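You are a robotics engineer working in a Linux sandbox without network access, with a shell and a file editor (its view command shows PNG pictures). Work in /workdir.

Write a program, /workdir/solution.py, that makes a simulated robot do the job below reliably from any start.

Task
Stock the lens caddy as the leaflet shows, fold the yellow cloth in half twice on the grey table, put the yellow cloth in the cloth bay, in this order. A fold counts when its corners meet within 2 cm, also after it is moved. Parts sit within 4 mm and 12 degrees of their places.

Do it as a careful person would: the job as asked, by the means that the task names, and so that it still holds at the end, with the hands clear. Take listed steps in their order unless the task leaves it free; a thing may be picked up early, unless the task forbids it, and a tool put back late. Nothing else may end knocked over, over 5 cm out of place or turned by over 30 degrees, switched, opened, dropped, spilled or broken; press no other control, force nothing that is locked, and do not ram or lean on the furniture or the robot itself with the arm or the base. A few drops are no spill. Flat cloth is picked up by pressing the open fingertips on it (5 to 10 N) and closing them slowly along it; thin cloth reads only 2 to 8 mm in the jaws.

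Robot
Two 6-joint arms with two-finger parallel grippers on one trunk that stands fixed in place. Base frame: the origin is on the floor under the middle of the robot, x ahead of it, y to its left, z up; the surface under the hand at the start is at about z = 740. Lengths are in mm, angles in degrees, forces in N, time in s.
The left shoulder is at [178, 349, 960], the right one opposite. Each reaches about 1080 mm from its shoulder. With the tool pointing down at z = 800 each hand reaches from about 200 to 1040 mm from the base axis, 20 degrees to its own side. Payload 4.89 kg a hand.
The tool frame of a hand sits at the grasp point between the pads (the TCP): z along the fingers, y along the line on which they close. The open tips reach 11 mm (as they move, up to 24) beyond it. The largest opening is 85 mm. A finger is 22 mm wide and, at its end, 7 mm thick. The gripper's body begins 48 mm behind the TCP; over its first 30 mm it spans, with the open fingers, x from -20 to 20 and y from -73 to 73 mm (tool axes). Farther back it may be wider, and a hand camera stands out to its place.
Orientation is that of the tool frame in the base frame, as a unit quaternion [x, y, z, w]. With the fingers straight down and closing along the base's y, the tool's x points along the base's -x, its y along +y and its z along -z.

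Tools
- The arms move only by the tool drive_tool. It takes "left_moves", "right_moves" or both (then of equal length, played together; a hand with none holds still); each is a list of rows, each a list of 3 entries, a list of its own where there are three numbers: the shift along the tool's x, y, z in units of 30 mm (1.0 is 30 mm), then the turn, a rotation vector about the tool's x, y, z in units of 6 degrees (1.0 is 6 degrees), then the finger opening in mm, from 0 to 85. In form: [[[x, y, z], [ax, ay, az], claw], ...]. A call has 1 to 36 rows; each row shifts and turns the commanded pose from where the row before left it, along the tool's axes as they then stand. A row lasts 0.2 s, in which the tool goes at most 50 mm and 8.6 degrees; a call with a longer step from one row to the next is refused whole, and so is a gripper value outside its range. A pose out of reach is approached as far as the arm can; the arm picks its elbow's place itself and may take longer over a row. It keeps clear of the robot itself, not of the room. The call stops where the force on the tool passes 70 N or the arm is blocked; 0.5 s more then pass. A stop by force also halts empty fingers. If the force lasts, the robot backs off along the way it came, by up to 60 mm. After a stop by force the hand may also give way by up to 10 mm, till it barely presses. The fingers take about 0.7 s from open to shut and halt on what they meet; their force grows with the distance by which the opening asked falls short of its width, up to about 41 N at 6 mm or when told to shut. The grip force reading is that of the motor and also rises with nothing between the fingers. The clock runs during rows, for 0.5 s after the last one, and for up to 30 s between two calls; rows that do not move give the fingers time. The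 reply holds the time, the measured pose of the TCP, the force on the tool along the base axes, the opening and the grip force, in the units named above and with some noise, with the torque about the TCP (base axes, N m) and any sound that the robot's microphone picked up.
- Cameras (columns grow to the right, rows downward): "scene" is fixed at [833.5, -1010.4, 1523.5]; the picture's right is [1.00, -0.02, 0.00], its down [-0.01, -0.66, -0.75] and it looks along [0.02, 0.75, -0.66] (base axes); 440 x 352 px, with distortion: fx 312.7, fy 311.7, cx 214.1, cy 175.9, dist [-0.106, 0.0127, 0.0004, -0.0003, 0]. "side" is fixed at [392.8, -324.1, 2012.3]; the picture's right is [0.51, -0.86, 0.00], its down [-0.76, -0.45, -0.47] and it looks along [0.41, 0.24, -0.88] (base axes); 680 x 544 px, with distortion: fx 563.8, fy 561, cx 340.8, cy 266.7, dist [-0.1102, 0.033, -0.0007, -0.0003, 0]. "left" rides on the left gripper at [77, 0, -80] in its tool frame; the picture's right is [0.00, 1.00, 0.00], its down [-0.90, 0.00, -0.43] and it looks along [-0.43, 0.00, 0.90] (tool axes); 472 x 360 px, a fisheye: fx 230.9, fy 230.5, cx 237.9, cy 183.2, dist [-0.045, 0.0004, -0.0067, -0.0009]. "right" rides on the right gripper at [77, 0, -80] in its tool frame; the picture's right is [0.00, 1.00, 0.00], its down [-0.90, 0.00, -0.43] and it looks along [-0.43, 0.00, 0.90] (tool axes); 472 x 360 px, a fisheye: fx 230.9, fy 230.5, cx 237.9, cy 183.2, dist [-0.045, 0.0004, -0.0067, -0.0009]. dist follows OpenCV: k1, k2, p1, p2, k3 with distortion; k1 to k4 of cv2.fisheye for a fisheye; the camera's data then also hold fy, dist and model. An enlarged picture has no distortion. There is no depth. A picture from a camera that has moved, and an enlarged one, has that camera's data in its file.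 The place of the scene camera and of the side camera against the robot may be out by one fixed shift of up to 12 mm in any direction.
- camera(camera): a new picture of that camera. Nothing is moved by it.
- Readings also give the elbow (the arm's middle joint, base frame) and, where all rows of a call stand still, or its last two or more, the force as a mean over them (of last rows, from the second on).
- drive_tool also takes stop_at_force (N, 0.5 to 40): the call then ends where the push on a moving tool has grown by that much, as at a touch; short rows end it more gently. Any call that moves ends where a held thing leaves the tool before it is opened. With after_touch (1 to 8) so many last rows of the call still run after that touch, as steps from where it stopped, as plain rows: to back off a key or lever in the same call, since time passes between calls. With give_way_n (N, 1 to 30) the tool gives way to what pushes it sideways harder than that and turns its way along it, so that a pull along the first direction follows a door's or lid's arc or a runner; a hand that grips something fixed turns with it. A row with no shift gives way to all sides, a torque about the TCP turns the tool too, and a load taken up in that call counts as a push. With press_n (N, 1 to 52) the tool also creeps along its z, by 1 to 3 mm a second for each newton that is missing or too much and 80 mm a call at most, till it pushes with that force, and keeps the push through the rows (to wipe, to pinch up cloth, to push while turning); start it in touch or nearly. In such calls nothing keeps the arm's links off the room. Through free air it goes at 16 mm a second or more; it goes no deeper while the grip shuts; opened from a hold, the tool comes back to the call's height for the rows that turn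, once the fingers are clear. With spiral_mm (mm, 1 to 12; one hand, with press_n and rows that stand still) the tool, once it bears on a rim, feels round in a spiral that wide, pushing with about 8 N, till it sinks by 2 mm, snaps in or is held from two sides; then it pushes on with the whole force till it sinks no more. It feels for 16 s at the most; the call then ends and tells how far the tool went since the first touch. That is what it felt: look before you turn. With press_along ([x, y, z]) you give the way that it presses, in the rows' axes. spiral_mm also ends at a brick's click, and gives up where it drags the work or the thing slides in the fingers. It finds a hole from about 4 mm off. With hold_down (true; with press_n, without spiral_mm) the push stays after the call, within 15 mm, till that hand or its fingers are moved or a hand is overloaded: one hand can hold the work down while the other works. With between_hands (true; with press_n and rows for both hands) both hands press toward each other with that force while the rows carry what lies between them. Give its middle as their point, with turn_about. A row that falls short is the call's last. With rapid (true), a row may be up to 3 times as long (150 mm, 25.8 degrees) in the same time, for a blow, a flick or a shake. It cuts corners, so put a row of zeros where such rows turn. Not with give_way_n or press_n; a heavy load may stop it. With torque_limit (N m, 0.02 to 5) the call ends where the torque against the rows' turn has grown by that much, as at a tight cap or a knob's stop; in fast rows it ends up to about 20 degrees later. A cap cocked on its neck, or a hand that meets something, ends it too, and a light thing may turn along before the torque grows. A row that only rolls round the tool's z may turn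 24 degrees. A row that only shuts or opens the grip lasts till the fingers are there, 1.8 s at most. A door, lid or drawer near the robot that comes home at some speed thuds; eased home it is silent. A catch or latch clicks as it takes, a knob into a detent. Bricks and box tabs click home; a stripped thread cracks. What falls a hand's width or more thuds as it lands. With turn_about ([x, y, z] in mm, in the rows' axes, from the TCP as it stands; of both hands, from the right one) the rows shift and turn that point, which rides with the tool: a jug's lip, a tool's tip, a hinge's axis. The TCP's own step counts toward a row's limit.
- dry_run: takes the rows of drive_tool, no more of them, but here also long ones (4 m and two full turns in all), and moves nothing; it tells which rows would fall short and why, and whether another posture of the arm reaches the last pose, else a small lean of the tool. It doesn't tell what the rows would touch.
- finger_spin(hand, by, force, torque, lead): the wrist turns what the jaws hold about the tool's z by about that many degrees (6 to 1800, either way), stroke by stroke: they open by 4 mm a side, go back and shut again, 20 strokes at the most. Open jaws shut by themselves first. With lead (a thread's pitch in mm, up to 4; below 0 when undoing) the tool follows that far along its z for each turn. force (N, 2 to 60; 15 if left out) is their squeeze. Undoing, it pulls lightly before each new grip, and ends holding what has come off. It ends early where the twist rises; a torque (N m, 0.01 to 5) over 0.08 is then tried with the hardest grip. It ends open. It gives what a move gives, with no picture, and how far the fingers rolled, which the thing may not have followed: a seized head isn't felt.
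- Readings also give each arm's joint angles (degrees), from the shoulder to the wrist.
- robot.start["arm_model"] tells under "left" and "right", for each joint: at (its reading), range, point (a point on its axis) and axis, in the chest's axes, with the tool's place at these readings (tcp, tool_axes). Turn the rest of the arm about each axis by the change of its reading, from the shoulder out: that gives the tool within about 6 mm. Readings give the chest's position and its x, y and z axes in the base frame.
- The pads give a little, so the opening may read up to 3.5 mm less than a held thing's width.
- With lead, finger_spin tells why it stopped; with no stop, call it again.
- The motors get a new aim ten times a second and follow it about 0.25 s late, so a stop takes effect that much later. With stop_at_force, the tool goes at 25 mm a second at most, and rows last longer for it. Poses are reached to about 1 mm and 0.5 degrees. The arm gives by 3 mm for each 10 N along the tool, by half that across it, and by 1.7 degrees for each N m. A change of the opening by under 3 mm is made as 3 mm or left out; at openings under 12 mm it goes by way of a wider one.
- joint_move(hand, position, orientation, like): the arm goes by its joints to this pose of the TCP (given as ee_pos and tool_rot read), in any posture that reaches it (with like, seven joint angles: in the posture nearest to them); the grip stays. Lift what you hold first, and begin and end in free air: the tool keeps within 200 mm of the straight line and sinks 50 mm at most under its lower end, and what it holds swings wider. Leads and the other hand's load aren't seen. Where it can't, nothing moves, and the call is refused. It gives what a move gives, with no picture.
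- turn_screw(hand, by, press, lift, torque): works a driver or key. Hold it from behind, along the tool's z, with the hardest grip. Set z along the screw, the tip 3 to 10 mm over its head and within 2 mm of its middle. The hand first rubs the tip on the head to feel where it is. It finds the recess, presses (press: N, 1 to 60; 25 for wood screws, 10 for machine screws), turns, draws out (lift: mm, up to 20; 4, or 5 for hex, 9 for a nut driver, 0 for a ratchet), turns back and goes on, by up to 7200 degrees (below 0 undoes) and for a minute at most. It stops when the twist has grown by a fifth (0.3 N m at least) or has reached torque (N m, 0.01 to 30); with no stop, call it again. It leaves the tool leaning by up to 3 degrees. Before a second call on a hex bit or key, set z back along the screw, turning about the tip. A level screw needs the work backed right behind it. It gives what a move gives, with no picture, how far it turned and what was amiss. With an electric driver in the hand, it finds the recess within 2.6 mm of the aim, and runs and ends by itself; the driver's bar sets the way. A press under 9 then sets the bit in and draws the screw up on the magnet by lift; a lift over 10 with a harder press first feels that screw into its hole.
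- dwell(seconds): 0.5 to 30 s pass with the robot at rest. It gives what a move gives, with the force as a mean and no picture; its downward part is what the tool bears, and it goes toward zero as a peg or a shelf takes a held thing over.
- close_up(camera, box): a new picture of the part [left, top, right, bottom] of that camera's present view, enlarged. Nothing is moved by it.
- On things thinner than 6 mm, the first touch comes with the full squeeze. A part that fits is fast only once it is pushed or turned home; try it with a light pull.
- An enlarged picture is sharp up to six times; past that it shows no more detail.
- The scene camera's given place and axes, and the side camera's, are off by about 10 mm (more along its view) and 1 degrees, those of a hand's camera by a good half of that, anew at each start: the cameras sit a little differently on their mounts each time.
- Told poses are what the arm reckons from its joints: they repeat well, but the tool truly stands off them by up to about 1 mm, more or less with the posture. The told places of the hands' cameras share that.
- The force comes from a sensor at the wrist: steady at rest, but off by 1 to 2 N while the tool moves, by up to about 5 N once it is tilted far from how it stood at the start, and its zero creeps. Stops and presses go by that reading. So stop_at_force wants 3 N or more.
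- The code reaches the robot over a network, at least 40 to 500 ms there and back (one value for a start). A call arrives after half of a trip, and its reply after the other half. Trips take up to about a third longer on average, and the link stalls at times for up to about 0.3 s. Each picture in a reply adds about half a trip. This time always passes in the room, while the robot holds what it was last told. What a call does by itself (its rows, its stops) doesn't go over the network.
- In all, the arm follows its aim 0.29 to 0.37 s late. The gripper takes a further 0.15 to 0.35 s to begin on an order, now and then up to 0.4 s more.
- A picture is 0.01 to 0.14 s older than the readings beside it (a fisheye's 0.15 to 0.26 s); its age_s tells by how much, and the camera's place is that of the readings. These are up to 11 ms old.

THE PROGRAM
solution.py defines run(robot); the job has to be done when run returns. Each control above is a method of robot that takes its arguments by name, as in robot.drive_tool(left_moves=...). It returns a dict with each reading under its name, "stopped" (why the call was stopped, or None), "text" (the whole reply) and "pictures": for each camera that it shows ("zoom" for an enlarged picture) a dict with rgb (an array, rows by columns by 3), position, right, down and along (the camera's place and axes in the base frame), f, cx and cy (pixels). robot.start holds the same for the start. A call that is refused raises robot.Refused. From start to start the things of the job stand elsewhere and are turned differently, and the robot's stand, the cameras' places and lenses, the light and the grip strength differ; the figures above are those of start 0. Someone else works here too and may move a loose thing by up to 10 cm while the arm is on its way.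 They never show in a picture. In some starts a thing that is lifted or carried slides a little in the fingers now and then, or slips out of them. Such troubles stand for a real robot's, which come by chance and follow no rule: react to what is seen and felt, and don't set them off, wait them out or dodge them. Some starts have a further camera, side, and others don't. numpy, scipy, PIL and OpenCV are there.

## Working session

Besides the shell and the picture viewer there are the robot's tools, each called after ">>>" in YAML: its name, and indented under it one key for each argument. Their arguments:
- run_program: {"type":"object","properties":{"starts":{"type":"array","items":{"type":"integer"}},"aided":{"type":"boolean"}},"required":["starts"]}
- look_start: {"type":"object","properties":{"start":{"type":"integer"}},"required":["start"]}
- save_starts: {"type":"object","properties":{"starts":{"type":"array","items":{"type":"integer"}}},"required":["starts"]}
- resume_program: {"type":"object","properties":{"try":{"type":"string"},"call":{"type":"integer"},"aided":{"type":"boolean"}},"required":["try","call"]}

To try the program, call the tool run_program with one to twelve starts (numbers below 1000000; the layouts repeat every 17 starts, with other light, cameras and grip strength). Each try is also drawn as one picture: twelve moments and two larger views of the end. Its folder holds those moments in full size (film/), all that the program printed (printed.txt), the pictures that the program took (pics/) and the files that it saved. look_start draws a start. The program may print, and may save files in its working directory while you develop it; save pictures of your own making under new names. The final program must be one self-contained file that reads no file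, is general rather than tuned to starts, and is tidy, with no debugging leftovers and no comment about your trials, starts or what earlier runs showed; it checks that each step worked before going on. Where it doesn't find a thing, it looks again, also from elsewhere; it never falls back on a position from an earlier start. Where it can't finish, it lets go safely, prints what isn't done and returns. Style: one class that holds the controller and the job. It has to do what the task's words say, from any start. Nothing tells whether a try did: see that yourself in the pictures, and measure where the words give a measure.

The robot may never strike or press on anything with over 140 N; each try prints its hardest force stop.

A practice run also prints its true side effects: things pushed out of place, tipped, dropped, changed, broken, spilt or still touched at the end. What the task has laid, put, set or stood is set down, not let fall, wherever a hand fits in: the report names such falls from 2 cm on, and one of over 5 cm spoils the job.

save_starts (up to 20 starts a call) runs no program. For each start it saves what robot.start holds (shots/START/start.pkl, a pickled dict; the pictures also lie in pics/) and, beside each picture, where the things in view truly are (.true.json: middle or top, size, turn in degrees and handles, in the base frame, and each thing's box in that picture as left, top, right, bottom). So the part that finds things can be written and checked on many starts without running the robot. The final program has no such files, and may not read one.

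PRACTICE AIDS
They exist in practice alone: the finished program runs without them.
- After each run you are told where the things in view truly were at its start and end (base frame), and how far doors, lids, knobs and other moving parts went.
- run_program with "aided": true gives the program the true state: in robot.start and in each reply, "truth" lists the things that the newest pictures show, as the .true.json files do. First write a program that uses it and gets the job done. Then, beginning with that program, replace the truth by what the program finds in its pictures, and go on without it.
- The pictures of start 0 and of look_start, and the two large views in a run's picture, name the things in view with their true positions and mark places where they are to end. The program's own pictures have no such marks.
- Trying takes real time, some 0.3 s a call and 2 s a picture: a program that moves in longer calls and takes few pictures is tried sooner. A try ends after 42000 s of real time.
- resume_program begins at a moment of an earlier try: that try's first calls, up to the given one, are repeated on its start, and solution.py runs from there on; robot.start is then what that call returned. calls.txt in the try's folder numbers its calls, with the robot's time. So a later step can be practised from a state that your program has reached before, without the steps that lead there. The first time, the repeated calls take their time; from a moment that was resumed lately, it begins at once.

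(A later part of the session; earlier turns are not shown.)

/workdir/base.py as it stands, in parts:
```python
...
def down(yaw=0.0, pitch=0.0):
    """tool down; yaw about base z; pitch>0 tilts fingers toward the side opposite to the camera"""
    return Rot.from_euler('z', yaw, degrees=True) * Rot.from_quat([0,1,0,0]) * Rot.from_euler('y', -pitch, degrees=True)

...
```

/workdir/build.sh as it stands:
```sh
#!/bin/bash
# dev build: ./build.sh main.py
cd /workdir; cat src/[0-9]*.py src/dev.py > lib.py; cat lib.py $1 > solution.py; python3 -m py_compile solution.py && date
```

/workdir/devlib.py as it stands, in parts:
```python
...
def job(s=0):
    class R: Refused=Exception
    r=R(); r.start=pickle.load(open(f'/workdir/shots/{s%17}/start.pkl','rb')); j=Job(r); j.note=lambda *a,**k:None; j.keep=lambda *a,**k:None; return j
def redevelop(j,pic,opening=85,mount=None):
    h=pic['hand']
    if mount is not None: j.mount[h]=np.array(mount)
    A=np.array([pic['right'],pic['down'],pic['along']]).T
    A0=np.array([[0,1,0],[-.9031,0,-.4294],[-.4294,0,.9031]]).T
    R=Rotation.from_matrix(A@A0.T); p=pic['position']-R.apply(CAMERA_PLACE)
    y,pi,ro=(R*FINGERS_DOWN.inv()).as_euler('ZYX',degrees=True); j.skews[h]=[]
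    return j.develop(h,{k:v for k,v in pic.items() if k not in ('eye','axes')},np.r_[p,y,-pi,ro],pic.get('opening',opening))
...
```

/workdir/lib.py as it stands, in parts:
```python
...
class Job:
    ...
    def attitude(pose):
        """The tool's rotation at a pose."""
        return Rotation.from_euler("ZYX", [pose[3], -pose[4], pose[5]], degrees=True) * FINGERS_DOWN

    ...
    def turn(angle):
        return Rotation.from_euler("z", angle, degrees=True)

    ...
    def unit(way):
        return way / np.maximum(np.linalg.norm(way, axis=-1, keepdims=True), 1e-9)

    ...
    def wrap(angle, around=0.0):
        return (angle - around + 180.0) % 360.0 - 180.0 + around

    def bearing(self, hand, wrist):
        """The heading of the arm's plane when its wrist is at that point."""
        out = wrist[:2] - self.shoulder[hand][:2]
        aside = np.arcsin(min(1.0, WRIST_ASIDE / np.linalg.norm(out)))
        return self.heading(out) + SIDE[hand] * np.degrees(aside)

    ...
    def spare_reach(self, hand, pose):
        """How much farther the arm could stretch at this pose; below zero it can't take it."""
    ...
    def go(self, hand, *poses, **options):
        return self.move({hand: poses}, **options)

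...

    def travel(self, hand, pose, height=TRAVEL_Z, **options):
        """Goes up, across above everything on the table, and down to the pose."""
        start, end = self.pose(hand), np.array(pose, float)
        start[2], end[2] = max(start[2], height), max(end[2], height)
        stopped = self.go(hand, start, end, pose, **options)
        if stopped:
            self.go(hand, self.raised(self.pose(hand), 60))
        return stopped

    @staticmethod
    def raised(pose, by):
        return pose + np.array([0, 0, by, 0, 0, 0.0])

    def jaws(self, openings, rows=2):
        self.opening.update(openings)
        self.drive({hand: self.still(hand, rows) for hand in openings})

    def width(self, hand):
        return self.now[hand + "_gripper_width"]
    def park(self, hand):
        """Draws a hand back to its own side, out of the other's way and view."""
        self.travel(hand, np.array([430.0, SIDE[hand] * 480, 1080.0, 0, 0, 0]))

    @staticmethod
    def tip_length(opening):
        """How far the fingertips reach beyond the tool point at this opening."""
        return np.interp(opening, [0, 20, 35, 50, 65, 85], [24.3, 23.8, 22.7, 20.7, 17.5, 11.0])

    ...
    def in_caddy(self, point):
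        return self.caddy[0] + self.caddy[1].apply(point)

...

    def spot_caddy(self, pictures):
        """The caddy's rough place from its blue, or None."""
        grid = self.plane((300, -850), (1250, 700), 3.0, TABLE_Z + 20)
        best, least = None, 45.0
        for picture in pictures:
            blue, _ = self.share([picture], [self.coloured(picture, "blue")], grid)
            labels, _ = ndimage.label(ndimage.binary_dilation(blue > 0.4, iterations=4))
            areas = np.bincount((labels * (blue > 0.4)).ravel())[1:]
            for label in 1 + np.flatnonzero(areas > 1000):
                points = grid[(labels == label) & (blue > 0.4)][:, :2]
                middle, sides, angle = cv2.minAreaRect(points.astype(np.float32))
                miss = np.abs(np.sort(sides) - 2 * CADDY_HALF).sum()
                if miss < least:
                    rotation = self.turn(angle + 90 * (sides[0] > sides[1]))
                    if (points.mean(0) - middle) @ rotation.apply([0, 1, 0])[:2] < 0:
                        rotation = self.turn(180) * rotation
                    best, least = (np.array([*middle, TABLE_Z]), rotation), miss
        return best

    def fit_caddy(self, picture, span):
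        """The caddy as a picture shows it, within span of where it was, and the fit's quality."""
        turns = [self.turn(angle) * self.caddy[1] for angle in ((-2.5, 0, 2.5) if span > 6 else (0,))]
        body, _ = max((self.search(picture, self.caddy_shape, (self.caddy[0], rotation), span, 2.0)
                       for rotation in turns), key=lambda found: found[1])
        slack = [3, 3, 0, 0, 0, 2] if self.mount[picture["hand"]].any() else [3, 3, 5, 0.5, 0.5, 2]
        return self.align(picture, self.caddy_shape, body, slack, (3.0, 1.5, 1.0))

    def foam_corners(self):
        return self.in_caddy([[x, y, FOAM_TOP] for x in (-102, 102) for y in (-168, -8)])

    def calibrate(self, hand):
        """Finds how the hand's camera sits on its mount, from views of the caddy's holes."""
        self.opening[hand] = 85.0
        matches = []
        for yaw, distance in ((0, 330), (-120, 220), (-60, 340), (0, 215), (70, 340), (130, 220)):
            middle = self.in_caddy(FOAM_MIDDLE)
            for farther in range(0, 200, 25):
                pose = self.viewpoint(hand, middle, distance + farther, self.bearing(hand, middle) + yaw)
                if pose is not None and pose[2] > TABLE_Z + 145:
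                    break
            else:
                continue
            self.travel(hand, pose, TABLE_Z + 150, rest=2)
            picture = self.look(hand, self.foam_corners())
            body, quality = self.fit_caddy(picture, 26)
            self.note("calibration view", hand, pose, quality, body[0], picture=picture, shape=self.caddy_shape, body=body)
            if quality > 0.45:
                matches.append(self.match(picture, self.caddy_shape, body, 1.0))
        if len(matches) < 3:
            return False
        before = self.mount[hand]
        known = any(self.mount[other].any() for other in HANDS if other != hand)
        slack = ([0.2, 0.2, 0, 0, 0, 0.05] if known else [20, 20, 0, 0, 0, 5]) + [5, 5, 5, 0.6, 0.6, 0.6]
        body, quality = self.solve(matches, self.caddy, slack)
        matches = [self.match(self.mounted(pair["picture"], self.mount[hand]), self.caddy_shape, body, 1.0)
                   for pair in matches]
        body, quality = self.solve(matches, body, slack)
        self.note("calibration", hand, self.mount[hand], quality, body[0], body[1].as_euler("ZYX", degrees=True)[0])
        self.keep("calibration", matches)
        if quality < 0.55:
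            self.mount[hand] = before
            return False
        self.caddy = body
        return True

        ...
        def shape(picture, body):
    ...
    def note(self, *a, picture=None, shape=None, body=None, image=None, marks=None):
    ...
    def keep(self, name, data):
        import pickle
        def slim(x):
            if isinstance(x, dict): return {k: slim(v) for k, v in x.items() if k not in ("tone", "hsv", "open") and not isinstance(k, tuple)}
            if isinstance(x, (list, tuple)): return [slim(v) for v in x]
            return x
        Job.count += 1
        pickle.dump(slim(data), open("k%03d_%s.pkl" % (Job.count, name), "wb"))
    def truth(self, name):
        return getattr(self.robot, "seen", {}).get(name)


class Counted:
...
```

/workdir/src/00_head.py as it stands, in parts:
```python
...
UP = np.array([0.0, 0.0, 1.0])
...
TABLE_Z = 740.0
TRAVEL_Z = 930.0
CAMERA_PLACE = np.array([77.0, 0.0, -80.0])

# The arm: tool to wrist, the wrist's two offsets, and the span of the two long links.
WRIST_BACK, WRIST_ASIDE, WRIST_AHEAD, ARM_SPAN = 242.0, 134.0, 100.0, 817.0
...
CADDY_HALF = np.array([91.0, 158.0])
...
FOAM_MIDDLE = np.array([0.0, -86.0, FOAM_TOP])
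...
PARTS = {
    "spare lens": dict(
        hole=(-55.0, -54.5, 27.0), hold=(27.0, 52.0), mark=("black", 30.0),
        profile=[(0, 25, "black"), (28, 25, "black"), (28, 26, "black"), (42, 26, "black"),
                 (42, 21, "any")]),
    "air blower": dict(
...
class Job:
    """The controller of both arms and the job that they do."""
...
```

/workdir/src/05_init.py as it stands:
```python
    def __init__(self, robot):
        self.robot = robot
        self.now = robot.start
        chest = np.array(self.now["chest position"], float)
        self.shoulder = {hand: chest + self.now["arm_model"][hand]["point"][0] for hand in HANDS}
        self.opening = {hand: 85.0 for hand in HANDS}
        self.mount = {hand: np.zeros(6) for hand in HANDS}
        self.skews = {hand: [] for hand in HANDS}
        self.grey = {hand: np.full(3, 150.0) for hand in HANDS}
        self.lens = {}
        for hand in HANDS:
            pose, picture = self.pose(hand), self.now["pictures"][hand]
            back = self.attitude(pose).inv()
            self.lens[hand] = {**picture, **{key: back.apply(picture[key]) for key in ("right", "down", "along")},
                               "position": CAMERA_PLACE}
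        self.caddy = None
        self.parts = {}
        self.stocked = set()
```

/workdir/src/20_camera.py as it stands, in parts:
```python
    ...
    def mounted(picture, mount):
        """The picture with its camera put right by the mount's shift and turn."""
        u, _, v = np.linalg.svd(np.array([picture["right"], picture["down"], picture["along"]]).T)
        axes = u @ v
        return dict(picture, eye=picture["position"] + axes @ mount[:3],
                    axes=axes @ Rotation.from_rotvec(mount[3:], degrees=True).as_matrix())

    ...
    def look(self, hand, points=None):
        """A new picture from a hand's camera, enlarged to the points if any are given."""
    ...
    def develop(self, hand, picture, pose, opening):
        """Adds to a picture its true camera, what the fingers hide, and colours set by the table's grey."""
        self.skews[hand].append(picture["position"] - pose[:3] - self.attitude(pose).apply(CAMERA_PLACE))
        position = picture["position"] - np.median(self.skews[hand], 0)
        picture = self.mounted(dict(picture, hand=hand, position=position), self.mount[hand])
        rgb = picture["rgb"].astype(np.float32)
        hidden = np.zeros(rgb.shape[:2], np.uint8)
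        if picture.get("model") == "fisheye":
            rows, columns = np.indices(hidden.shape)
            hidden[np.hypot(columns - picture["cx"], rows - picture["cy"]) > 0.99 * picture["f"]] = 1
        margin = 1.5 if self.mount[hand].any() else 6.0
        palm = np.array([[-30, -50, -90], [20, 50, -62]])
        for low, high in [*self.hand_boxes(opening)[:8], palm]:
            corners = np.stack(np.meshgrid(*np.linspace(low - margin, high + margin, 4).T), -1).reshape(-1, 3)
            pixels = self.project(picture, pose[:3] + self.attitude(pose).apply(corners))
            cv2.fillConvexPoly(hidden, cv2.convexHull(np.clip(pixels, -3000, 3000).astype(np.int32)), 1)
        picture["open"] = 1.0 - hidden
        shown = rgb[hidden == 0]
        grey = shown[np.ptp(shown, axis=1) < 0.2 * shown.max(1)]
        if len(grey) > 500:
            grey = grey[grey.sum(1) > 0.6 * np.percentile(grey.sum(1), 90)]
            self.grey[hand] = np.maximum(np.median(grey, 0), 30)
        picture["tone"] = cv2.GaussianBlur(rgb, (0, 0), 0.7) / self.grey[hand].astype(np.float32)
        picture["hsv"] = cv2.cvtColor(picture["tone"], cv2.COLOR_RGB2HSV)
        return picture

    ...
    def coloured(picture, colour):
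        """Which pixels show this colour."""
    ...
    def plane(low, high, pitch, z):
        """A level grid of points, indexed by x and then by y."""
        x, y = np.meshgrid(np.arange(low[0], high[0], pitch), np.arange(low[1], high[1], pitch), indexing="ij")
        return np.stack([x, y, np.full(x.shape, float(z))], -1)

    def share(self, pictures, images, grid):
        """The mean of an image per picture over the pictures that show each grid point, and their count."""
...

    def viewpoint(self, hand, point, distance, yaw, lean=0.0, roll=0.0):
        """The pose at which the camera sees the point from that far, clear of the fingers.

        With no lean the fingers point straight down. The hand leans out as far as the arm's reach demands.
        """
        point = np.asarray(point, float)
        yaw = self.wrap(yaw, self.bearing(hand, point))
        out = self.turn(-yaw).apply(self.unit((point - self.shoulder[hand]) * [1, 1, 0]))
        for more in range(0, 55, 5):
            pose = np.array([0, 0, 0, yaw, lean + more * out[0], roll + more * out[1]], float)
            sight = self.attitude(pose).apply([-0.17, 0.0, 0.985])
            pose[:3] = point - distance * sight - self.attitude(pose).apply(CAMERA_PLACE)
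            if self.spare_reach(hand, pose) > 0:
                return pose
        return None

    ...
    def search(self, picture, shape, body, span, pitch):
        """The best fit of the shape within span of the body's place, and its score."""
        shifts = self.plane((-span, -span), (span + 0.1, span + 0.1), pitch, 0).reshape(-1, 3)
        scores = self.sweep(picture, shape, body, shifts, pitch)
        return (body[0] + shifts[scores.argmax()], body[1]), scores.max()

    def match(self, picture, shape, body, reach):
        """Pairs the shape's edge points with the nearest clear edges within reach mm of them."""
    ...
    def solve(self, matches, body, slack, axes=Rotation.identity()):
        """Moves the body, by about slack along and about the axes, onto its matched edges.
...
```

View /tmp/a.png

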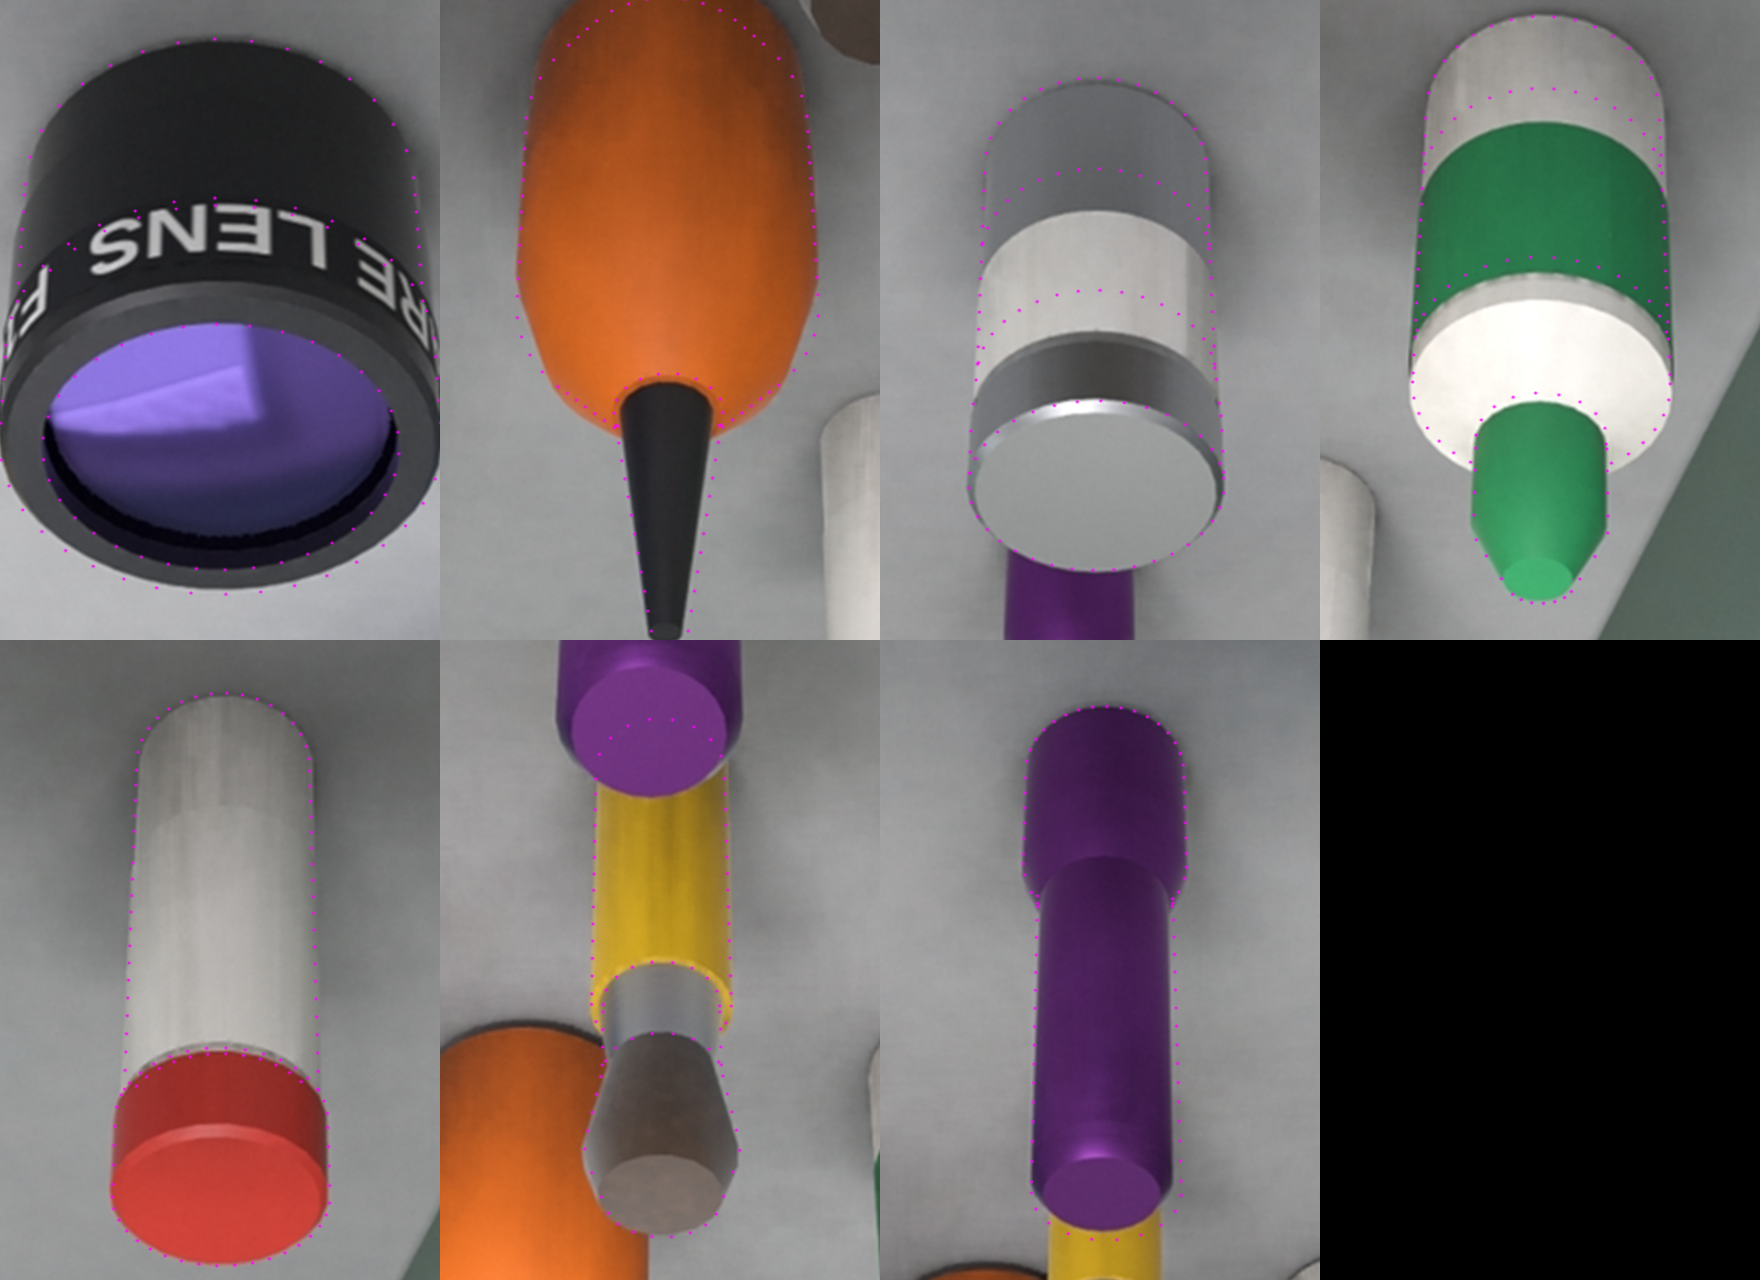

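```bash
cd /workdir; cat > ed.py <<'EOF'
import re
def sub(f,a,b):
    f='/workdir/src/'+f; s=open(f).read(); assert s.count(a)==1,(f,a,s.count(a)); open(f,'w').write(s.replace(a,b))
def cut(name):
    """remove a method from whichever file has it; returns (file, position)"""
    import glob
    for f in glob.glob('/workdir/src/[0-9]*.py'):
        s=open(f).read(); m=re.search(r'(    @staticmethod\n)?    def '+name+r'\(.*?\n\n(?=    (def |@|# -)|\Z)',s,re.S)
        if m: open(f,'w').write(s[:m.start()]+s[m.end():]); return f,m.start()
    raise KeyError(name)
def put(name,text):
    f,i=cut(name); s=open(f).read(); open(f,'w').write(s[:i]+text.strip('\n')+'\n\n'+s[i:])
EOF
python3 - <<'EOF'
from ed import *
put('travel','''
    def travel(self, hand, pose, height=TRAVEL_Z, **options):
        """Goes up, across above everything on the table, and down to the pose."""
        here = self.pose(hand)
        start, end = here.copy(), np.array(pose, float)
        start[2], end[2] = max(start[2], height), max(end[2], height)
        way = [start, end]
        for back in range(0, 200, 20):
            way = [start, end] if back == 0 else [start - [back, 0, 0, 0, 0, 0], end - [back, 0, 0, 0, 0, 0]]
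            if all(self.fits(hand, passed, -8) for passed in np.linspace(*way, 12)):
                break
        if back:
            way = [self.raised(here, min(70, start[2] - here[2])), *way]
        stopped = self.go(hand, *way, pose, **options)
        if stopped:
            self.go(hand, self.raised(self.pose(hand), 60))
        return stopped
''')
cut('hand_boxes'); cut('tip_length')
put('viewpoint','''
    def viewpoint(self, hand, point, distance, yaw, lean=0.0):
        """The pose at which the camera sees the point from that far, clear of the fingers, or None.

        With no lean the fingers point straight down. The hand leans out as far as reach and wall demand.
        """
        point = np.asarray(point, float)
        yaw = self.wrap(yaw, self.bearing(hand, point))
        out = self.turn(-yaw).apply(self.unit((point - self.shoulder[hand]) * [1, 1, 0]))
        for more in range(0, 55, 5):
            pose = np.array([0, 0, 0, yaw, lean + more * out[0], more * out[1]], float)
            pose[:3] = point - self.attitude(pose).apply(distance * SIGHT + CAMERA_PLACE)
            if self.fits(hand, pose, 10) and self.corners(pose, 85.0)[:, 2].min() > TABLE_Z + 115:
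                return pose
        return None
''')
put('spot_caddy','''
    def spot_caddy(self, pictures):
        """The caddy's rough place from its blue bay and dark foam, or None."""
        grid = self.plane(self.table[0] - 30, self.table[1] + 30, 5.0, TABLE_Z + 20)
        blue = [self.coloured(picture, "blue") for picture in pictures]
        dark = [tint | (picture["hsv"][..., 2] < 0.62) for tint, picture in zip(blue, pictures)]
        blue, dark = (self.share(pictures, masks, grid)[0].astype(np.float32) for masks in (blue, dark))
        around = self.plane((-200, -200), (201, 201), 5.0, 0)
        best, most = None, 0.75
        for angle in range(0, 360, 3):
            local = self.turn(-angle).apply(around.reshape(-1, 3))[:, :2].reshape(*around.shape[:2], 2)
            outside = (np.abs(local) - CADDY_HALF).max(-1)
            bay, foam = (outside < 0) & (local[..., 1] > -15), (outside < 0) & (local[..., 1] < -15)
            rim = (outside > 4) & (outside < 20)
            score = (cv2.filter2D(blue, -1, bay / bay.sum() - 0.5 * foam / foam.sum() - 0.5 * rim / rim.sum())
                     + cv2.filter2D(dark, -1, 0.7 * (foam / foam.sum() - rim / rim.sum())))
            if score.max() > most:
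                most = score.max()
                best = grid.reshape(-1, 3)[score.argmax()] * [1, 1, 0] + TABLE_Z * UP, self.turn(angle)
        self.note("spot caddy", most)
        return best
''')
put('calibrate','''
    def calibrate(self, hand):
        """Finds how the hand's camera sits on its mount, from views of the caddy's holes."""
        self.opening[hand] = 85.0
        matches = []
        for yaw, distance, lean, aside in CALIBRATION_VIEWS:
            middle = self.in_caddy(FOAM_MIDDLE)
            yaw += self.bearing(hand, middle)
            poses = (self.viewpoint(hand, middle + self.turn(yaw).apply([0, aside, 0]), distance + more, yaw, lean)
                     for more in range(0, 200, 25))
            pose = next((pose for pose in poses if pose is not None), None)
            if pose is None:
                continue
            self.travel(hand, pose, TABLE_Z + 160, rest=2)
            picture = self.look(hand, self.foam_corners())
            body, quality = self.fit_caddy(picture, 26)
            self.note("calibration view", hand, pose, quality, body[0], picture=picture, shape=self.caddy_shape, body=body)
            if quality > 0.55:
                matches.append(self.match(picture, self.caddy_shape, body, 1.0))
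        if len(matches) < 4:
            return False
        slack = [20, 20, 0, 0, 0, 5, 1, 1, 1, 0.12, 0.12, 0.12]
        body, quality = self.solve(matches, self.caddy, slack)
        matches = [self.match(self.mounted(pair["picture"], self.mount[hand]), self.caddy_shape, body, 1.0)
                   for pair in matches]
        body, quality = self.solve(matches, body, slack)
        self.note("calibration", hand, self.mount[hand], quality, body[0], body[1].as_euler("ZYX", degrees=True)[0])
        self.keep("calibration", (matches, self.mount[hand], self.truth("lens caddy")))
        if quality < 0.65:
            self.mount[hand] = np.zeros(6)
            return False
        self.caddy = body
        return True
''')
cut('survey')
sub('00_head.py','CAMERA_PLACE = np.array([77.0, 0.0, -80.0])\n','''
# The hand's camera: its place and a line of sight that passes the fingers (tool frame).
CAMERA_PLACE = np.array([77.0, 0.0, -80.0])
SIGHT = np.array([-0.17, 0.0, 0.985])
# Yaw, distance, lean and side step of the views that tell how a camera sits on its mount.
CALIBRATION_VIEWS = ((0, 310, 0, 130), (0, 310, 0, -130), (-60, 300, -20, 0), (-125, 220, 0, 0),
                     (0, 215, 0, 0), (0, 330, 25, 0), (70, 300, -15, 0), (125, 220, 0, 0))
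''')
sub('05_init.py','        self.caddy = None\n','        self.table = None\n        self.caddy = None\n')
sub('20_camera.py','dict(picture, hand=hand, position=position)','dict(picture, hand=hand, position=position, opening=opening)')
EOF
cat > src/15_room.py <<'EOF'
    # ------------------------------------------------------ room round the hand

    @staticmethod
    def tip_length(opening):
        """How far the fingertips reach beyond the tool point at this opening."""
        return np.interp(opening, [0, 20, 35, 50, 65, 85], [24.3, 23.8, 22.7, 20.7, 17.5, 11.0])

    def hand_boxes(self, opening):
        """Fingers (eight boxes), palm, body and camera as low and high corners in the tool frame."""
        tip, pad = self.tip_length(opening), opening / 2
        finger = [((-11, pad, tip - 18), (11, pad + 8, tip)),
                  ((-13, pad, tip - 36), (13, pad + 15, tip - 18)),
                  ((-18, pad, tip - 50), (18, pad + 24, tip - 36)),
                  ((-20, max(pad - 10, 0), -78), (20, max(pad + 31, 62), tip - 50))]
        mirrored = [((a[0], -b[1], a[2]), (b[0], -a[1], b[2])) for a, b in finger]
        body = [((-20, -40, -78), (20, 40, -48)), ((-42, -50, -200), (42, 50, -78)),
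                ((42, -25, -112), (102, 25, -62))]
        return np.array(finger + mirrored + body, float)

    def corners(self, pose, opening):
        """The corners of the hand's boxes in the base frame."""
        boxes = self.hand_boxes(opening)
        picks = np.indices((2, 2, 2)).reshape(3, -1).T
        return pose[:3] + self.attitude(pose).apply(boxes[:, picks, [0, 1, 2]].reshape(-1, 3))

    def fits(self, hand, pose, margin=0.0):
        """Whether the arm can take the pose and stay this far off the wall behind the table."""
        if self.spare_reach(hand, pose) < min(margin, 0):
            return False
        if self.table is None:
            return True
        wrist = pose[:3] - WRIST_BACK * self.attitude(pose).apply(UP)
        points = np.vstack([self.corners(pose, self.opening[hand]), wrist + [70, 0, 60]])
        frame = np.where(points[:, 2] > WINDOW_Z, WINDOW_FRAME, 0.0)
        return (points[:, 0] + frame).max() < self.table[1][0] - margin

    def gap(self, pose, opening, points):
        """The least distance from the hand to any of these points."""
        local = self.attitude(pose).inv().apply(points - pose[:3])
        local = local[np.linalg.norm(local, axis=1) < 230][:, None]
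        boxes = self.hand_boxes(opening)
        outside = np.maximum(np.maximum(boxes[:, 0] - local, local - boxes[:, 1]), 0)
        return np.linalg.norm(outside, axis=-1).min(initial=100.0)

EOF
cat > src/25_table.py <<'EOF'
    # --------------------------------------------------------------- the table

    def survey(self, hand, views):
        """Pictures of the table from high above, for views given as x, y and lean."""
        self.opening[hand] = 85.0
        pictures = []
        for x, y, lean in views:
            pose = self.viewpoint(hand, [x, y, TABLE_Z], 420, 0, lean)
            if pose is not None:
                self.travel(hand, pose, rest=2)
                pictures.append(self.look(hand))
        return pictures

    def spot_table(self, pictures):
        """The low and high corner of the table's top, or None."""
        grid = self.plane((250, -1000), (1300, 800), 4.0, TABLE_Z)
        grey = [(picture["hsv"][..., 1] < 0.11) & (picture["hsv"][..., 2] > 0.6) for picture in pictures]
        top = ndimage.binary_opening(self.share(pictures, grey, grid)[0] > 0.5, iterations=3)
        labels, count = ndimage.label(top)
        if count == 0:
            return None
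        top = labels == 1 + np.bincount(labels.ravel())[1:].argmax()
        bounds = np.zeros((2, 2))
        for axis in (0, 1):
            lines = np.ma.array(grid[..., axis], mask=~top)
            bounds[:, axis] = np.ma.median(lines.min(axis)), np.ma.median(lines.max(axis))
        return bounds if (bounds[1] - bounds[0]).min() > 350 else None

EOF
python3 - <<'EOF'
from ed import *
sub('00_head.py','TRAVEL_Z = 930.0\n','TRAVEL_Z = 930.0\n# Above this height the window\'s frame stands out over the table\'s back edge.\nWINDOW_Z, WINDOW_FRAME = 1170.0, 40.0\n')
EOF
cat > ex.py <<'EOF'
def run(robot):
    j = Job(Counted(robot))
    pics = j.survey('right', [(560,-400,0),(820,-330,26)])
    j.park('right')
    pics += j.survey('left', [(560,30,0),(560,330,0),(840,330,26),(840,30,26)])
    j.table=j.spot_table(pics); j.note('table',j.table,j.truth('grey table'))
    x=j.table[1][0]-170
    pics += j.survey('left', [(x,j.table[1][1]-420,0),(x,j.table[1][1]-130,0)])
    j.keep('survey', (pics, j.robot.seen))
    j.caddy = j.spot_caddy(pics)
    t=j.truth('lens caddy')
    j.note('caddy', j.caddy[0], j.caddy[1].as_euler('ZYX',degrees=True)[0], t['centre'], t['yaw'])
    j.calibrate('left')
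    for n in PARTS:
        P=np.array(j.truth(n)['centre'])
        for lean,d in ((0,190),(35,260)):
            for more in range(0,100,10):
                pose=j.viewpoint('left',P,d+more,j.bearing('left',P),lean)
                if pose is not None: break
            else: continue
            j.travel('left',pose,880,rest=2)
            pic=j.look('left',P+62*np.vstack([np.eye(3),-np.eye(3)]))
            j.keep('part',(n,pic,j.pose('left'),j.truth(n),j.mount['left']))
    j.park('left')
    j.calibrate('right')
EOF
./build.sh ex.py; cat > t1.py <<'EOF'
from devlib import *
import time
for s in (0,3,9,12):
    j=job(s); pics,T=pickle.load(open(glob.glob(f'runs/006_start{s}/k*survey.pkl')[0],'rb')); pics=[redevelop(j,p) for p in pics]
    t=time.time(); j.table=j.spot_table(pics); j.note=print; c=j.spot_caddy(pics)
    print(j.table.ravel(),T['grey table']['top'],c[0],c[1].as_euler('ZYX',degrees=True)[0],T['lens caddy']['centre'],T['lens caddy']['yaw'],time.time()-t)
    for v in [(560,30,0),(560,330,0),(840,330,26),(840,30,26)]: print(j.viewpoint('left',[*v[:2],740],420,0,v[2]),end='')
    print()
EOF
python3 t1.py
```

```text
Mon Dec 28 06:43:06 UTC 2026
spot caddy 1.2727973
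[ 590. -756. 1090.  536.] [849.0, -55.0, 740.0] [885. 129. 740.] -104.99999999999999 [888.0, 132.0, 754.0] -106.0 0.5816051959991455
[ 565.6   30.  1073.7    0.     0.    -0. ][ 565.6  330.  1073.7   -0.     0.    -0. ][ 698.75  330.   1042.38    0.     26.     -0.  ][ 698.75   30.   1042.38   -0.     26.     -0.  ]
spot caddy 1.3706889
[ 546. -774. 1046.  536.] [799.0, -55.0, 740.0] [831. 206. 740.] 177.0 [835.0, 209.0, 754.0] 176.0 0.5843760967254639
[ 565.6   30.  1073.7   -0.     0.    -0. ][ 565.6  330.  1073.7    0.     0.    -0. ][ 698.75  330.   1042.38   -0.     26.     -0.  ][ 698.75   30.   1042.38   -0.     26.     -0.  ]
spot caddy 1.1370101
[ 454. -984. 1262.  376.] [699.0, -205.0, 740.0] [734.  46. 740.] -84.00000000000001 [741.0, 44.0, 754.0] -82.0 0.70603346824646
[ 565.6   30.  1073.7   -0.     0.    -0. ][ 565.6  330.  1073.7    0.     0.    -0. ][ 698.75  330.   1042.38    0.     26.     -0.  ][ 698.75   30.   1042.38    0.     26.     -0.  ]
spot caddy 1.2645543
[  550. -1000.  1042.   376.] [799.0, -205.0, 740.0] [825.  35. 740.] -147.0 [828.0, 35.0, 754.0] -146.0 0.6584787368774414
[ 565.6   30.  1073.7   -0.     0.    -0. ][ 565.6  330.  1073.7    0.     0.    -0. ][ 698.75  330.   1042.38    0.     26.     -0.  ][ 698.75   30.   1042.38    0.     26.     -0.  ]
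```

```bash
cd /workdir && ls && wc -l src/*.py && cat build.sh ed.py
```

```text
__pycache__
base.py
build.sh
cal0.py
cal1.py
devlib.py
ed.py
ex.py
lib.py
mont.py
mounts005.pkl
pics
runs
shots
solution.py
src
start0
t1.py
   85 src/00_head.py
   20 src/05_init.py
  120 src/10_motion.py
   44 src/15_room.py
  234 src/20_camera.py
   28 src/25_table.py
   95 src/30_caddy.py
   47 src/40_shapes.py
   48 src/dev.py
  721 total
#!/bin/bash
# dev build: ./build.sh main.py
cd /workdir; cat src/[0-9]*.py src/dev.py > lib.py; cat lib.py $1 > solution.py; python3 -m py_compile solution.py && date
import re
def sub(f,a,b):
    f='/workdir/src/'+f; s=open(f).read(); assert s.count(a)==1,(f,a,s.count(a)); open(f,'w').write(s.replace(a,b))
def cut(name):
    """remove a method from whichever file has it; returns (file, position)"""
    import glob
    for f in glob.glob('/workdir/src/[0-9]*.py'):
        s=open(f).read(); m=re.search(r'(    @staticmethod\n)?    def '+name+r'\(.*?\n\n(?=    (def |@|# -)|\Z)',s,re.S)
        if m: open(f,'w').write(s[:m.start()]+s[m.end():]); return f,m.start()
    raise KeyError(name)
def put(name,text):
    f,i=cut(name); s=open(f).read(); open(f,'w').write(s[:i]+text.strip('\n')+'\n\n'+s[i:])
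```

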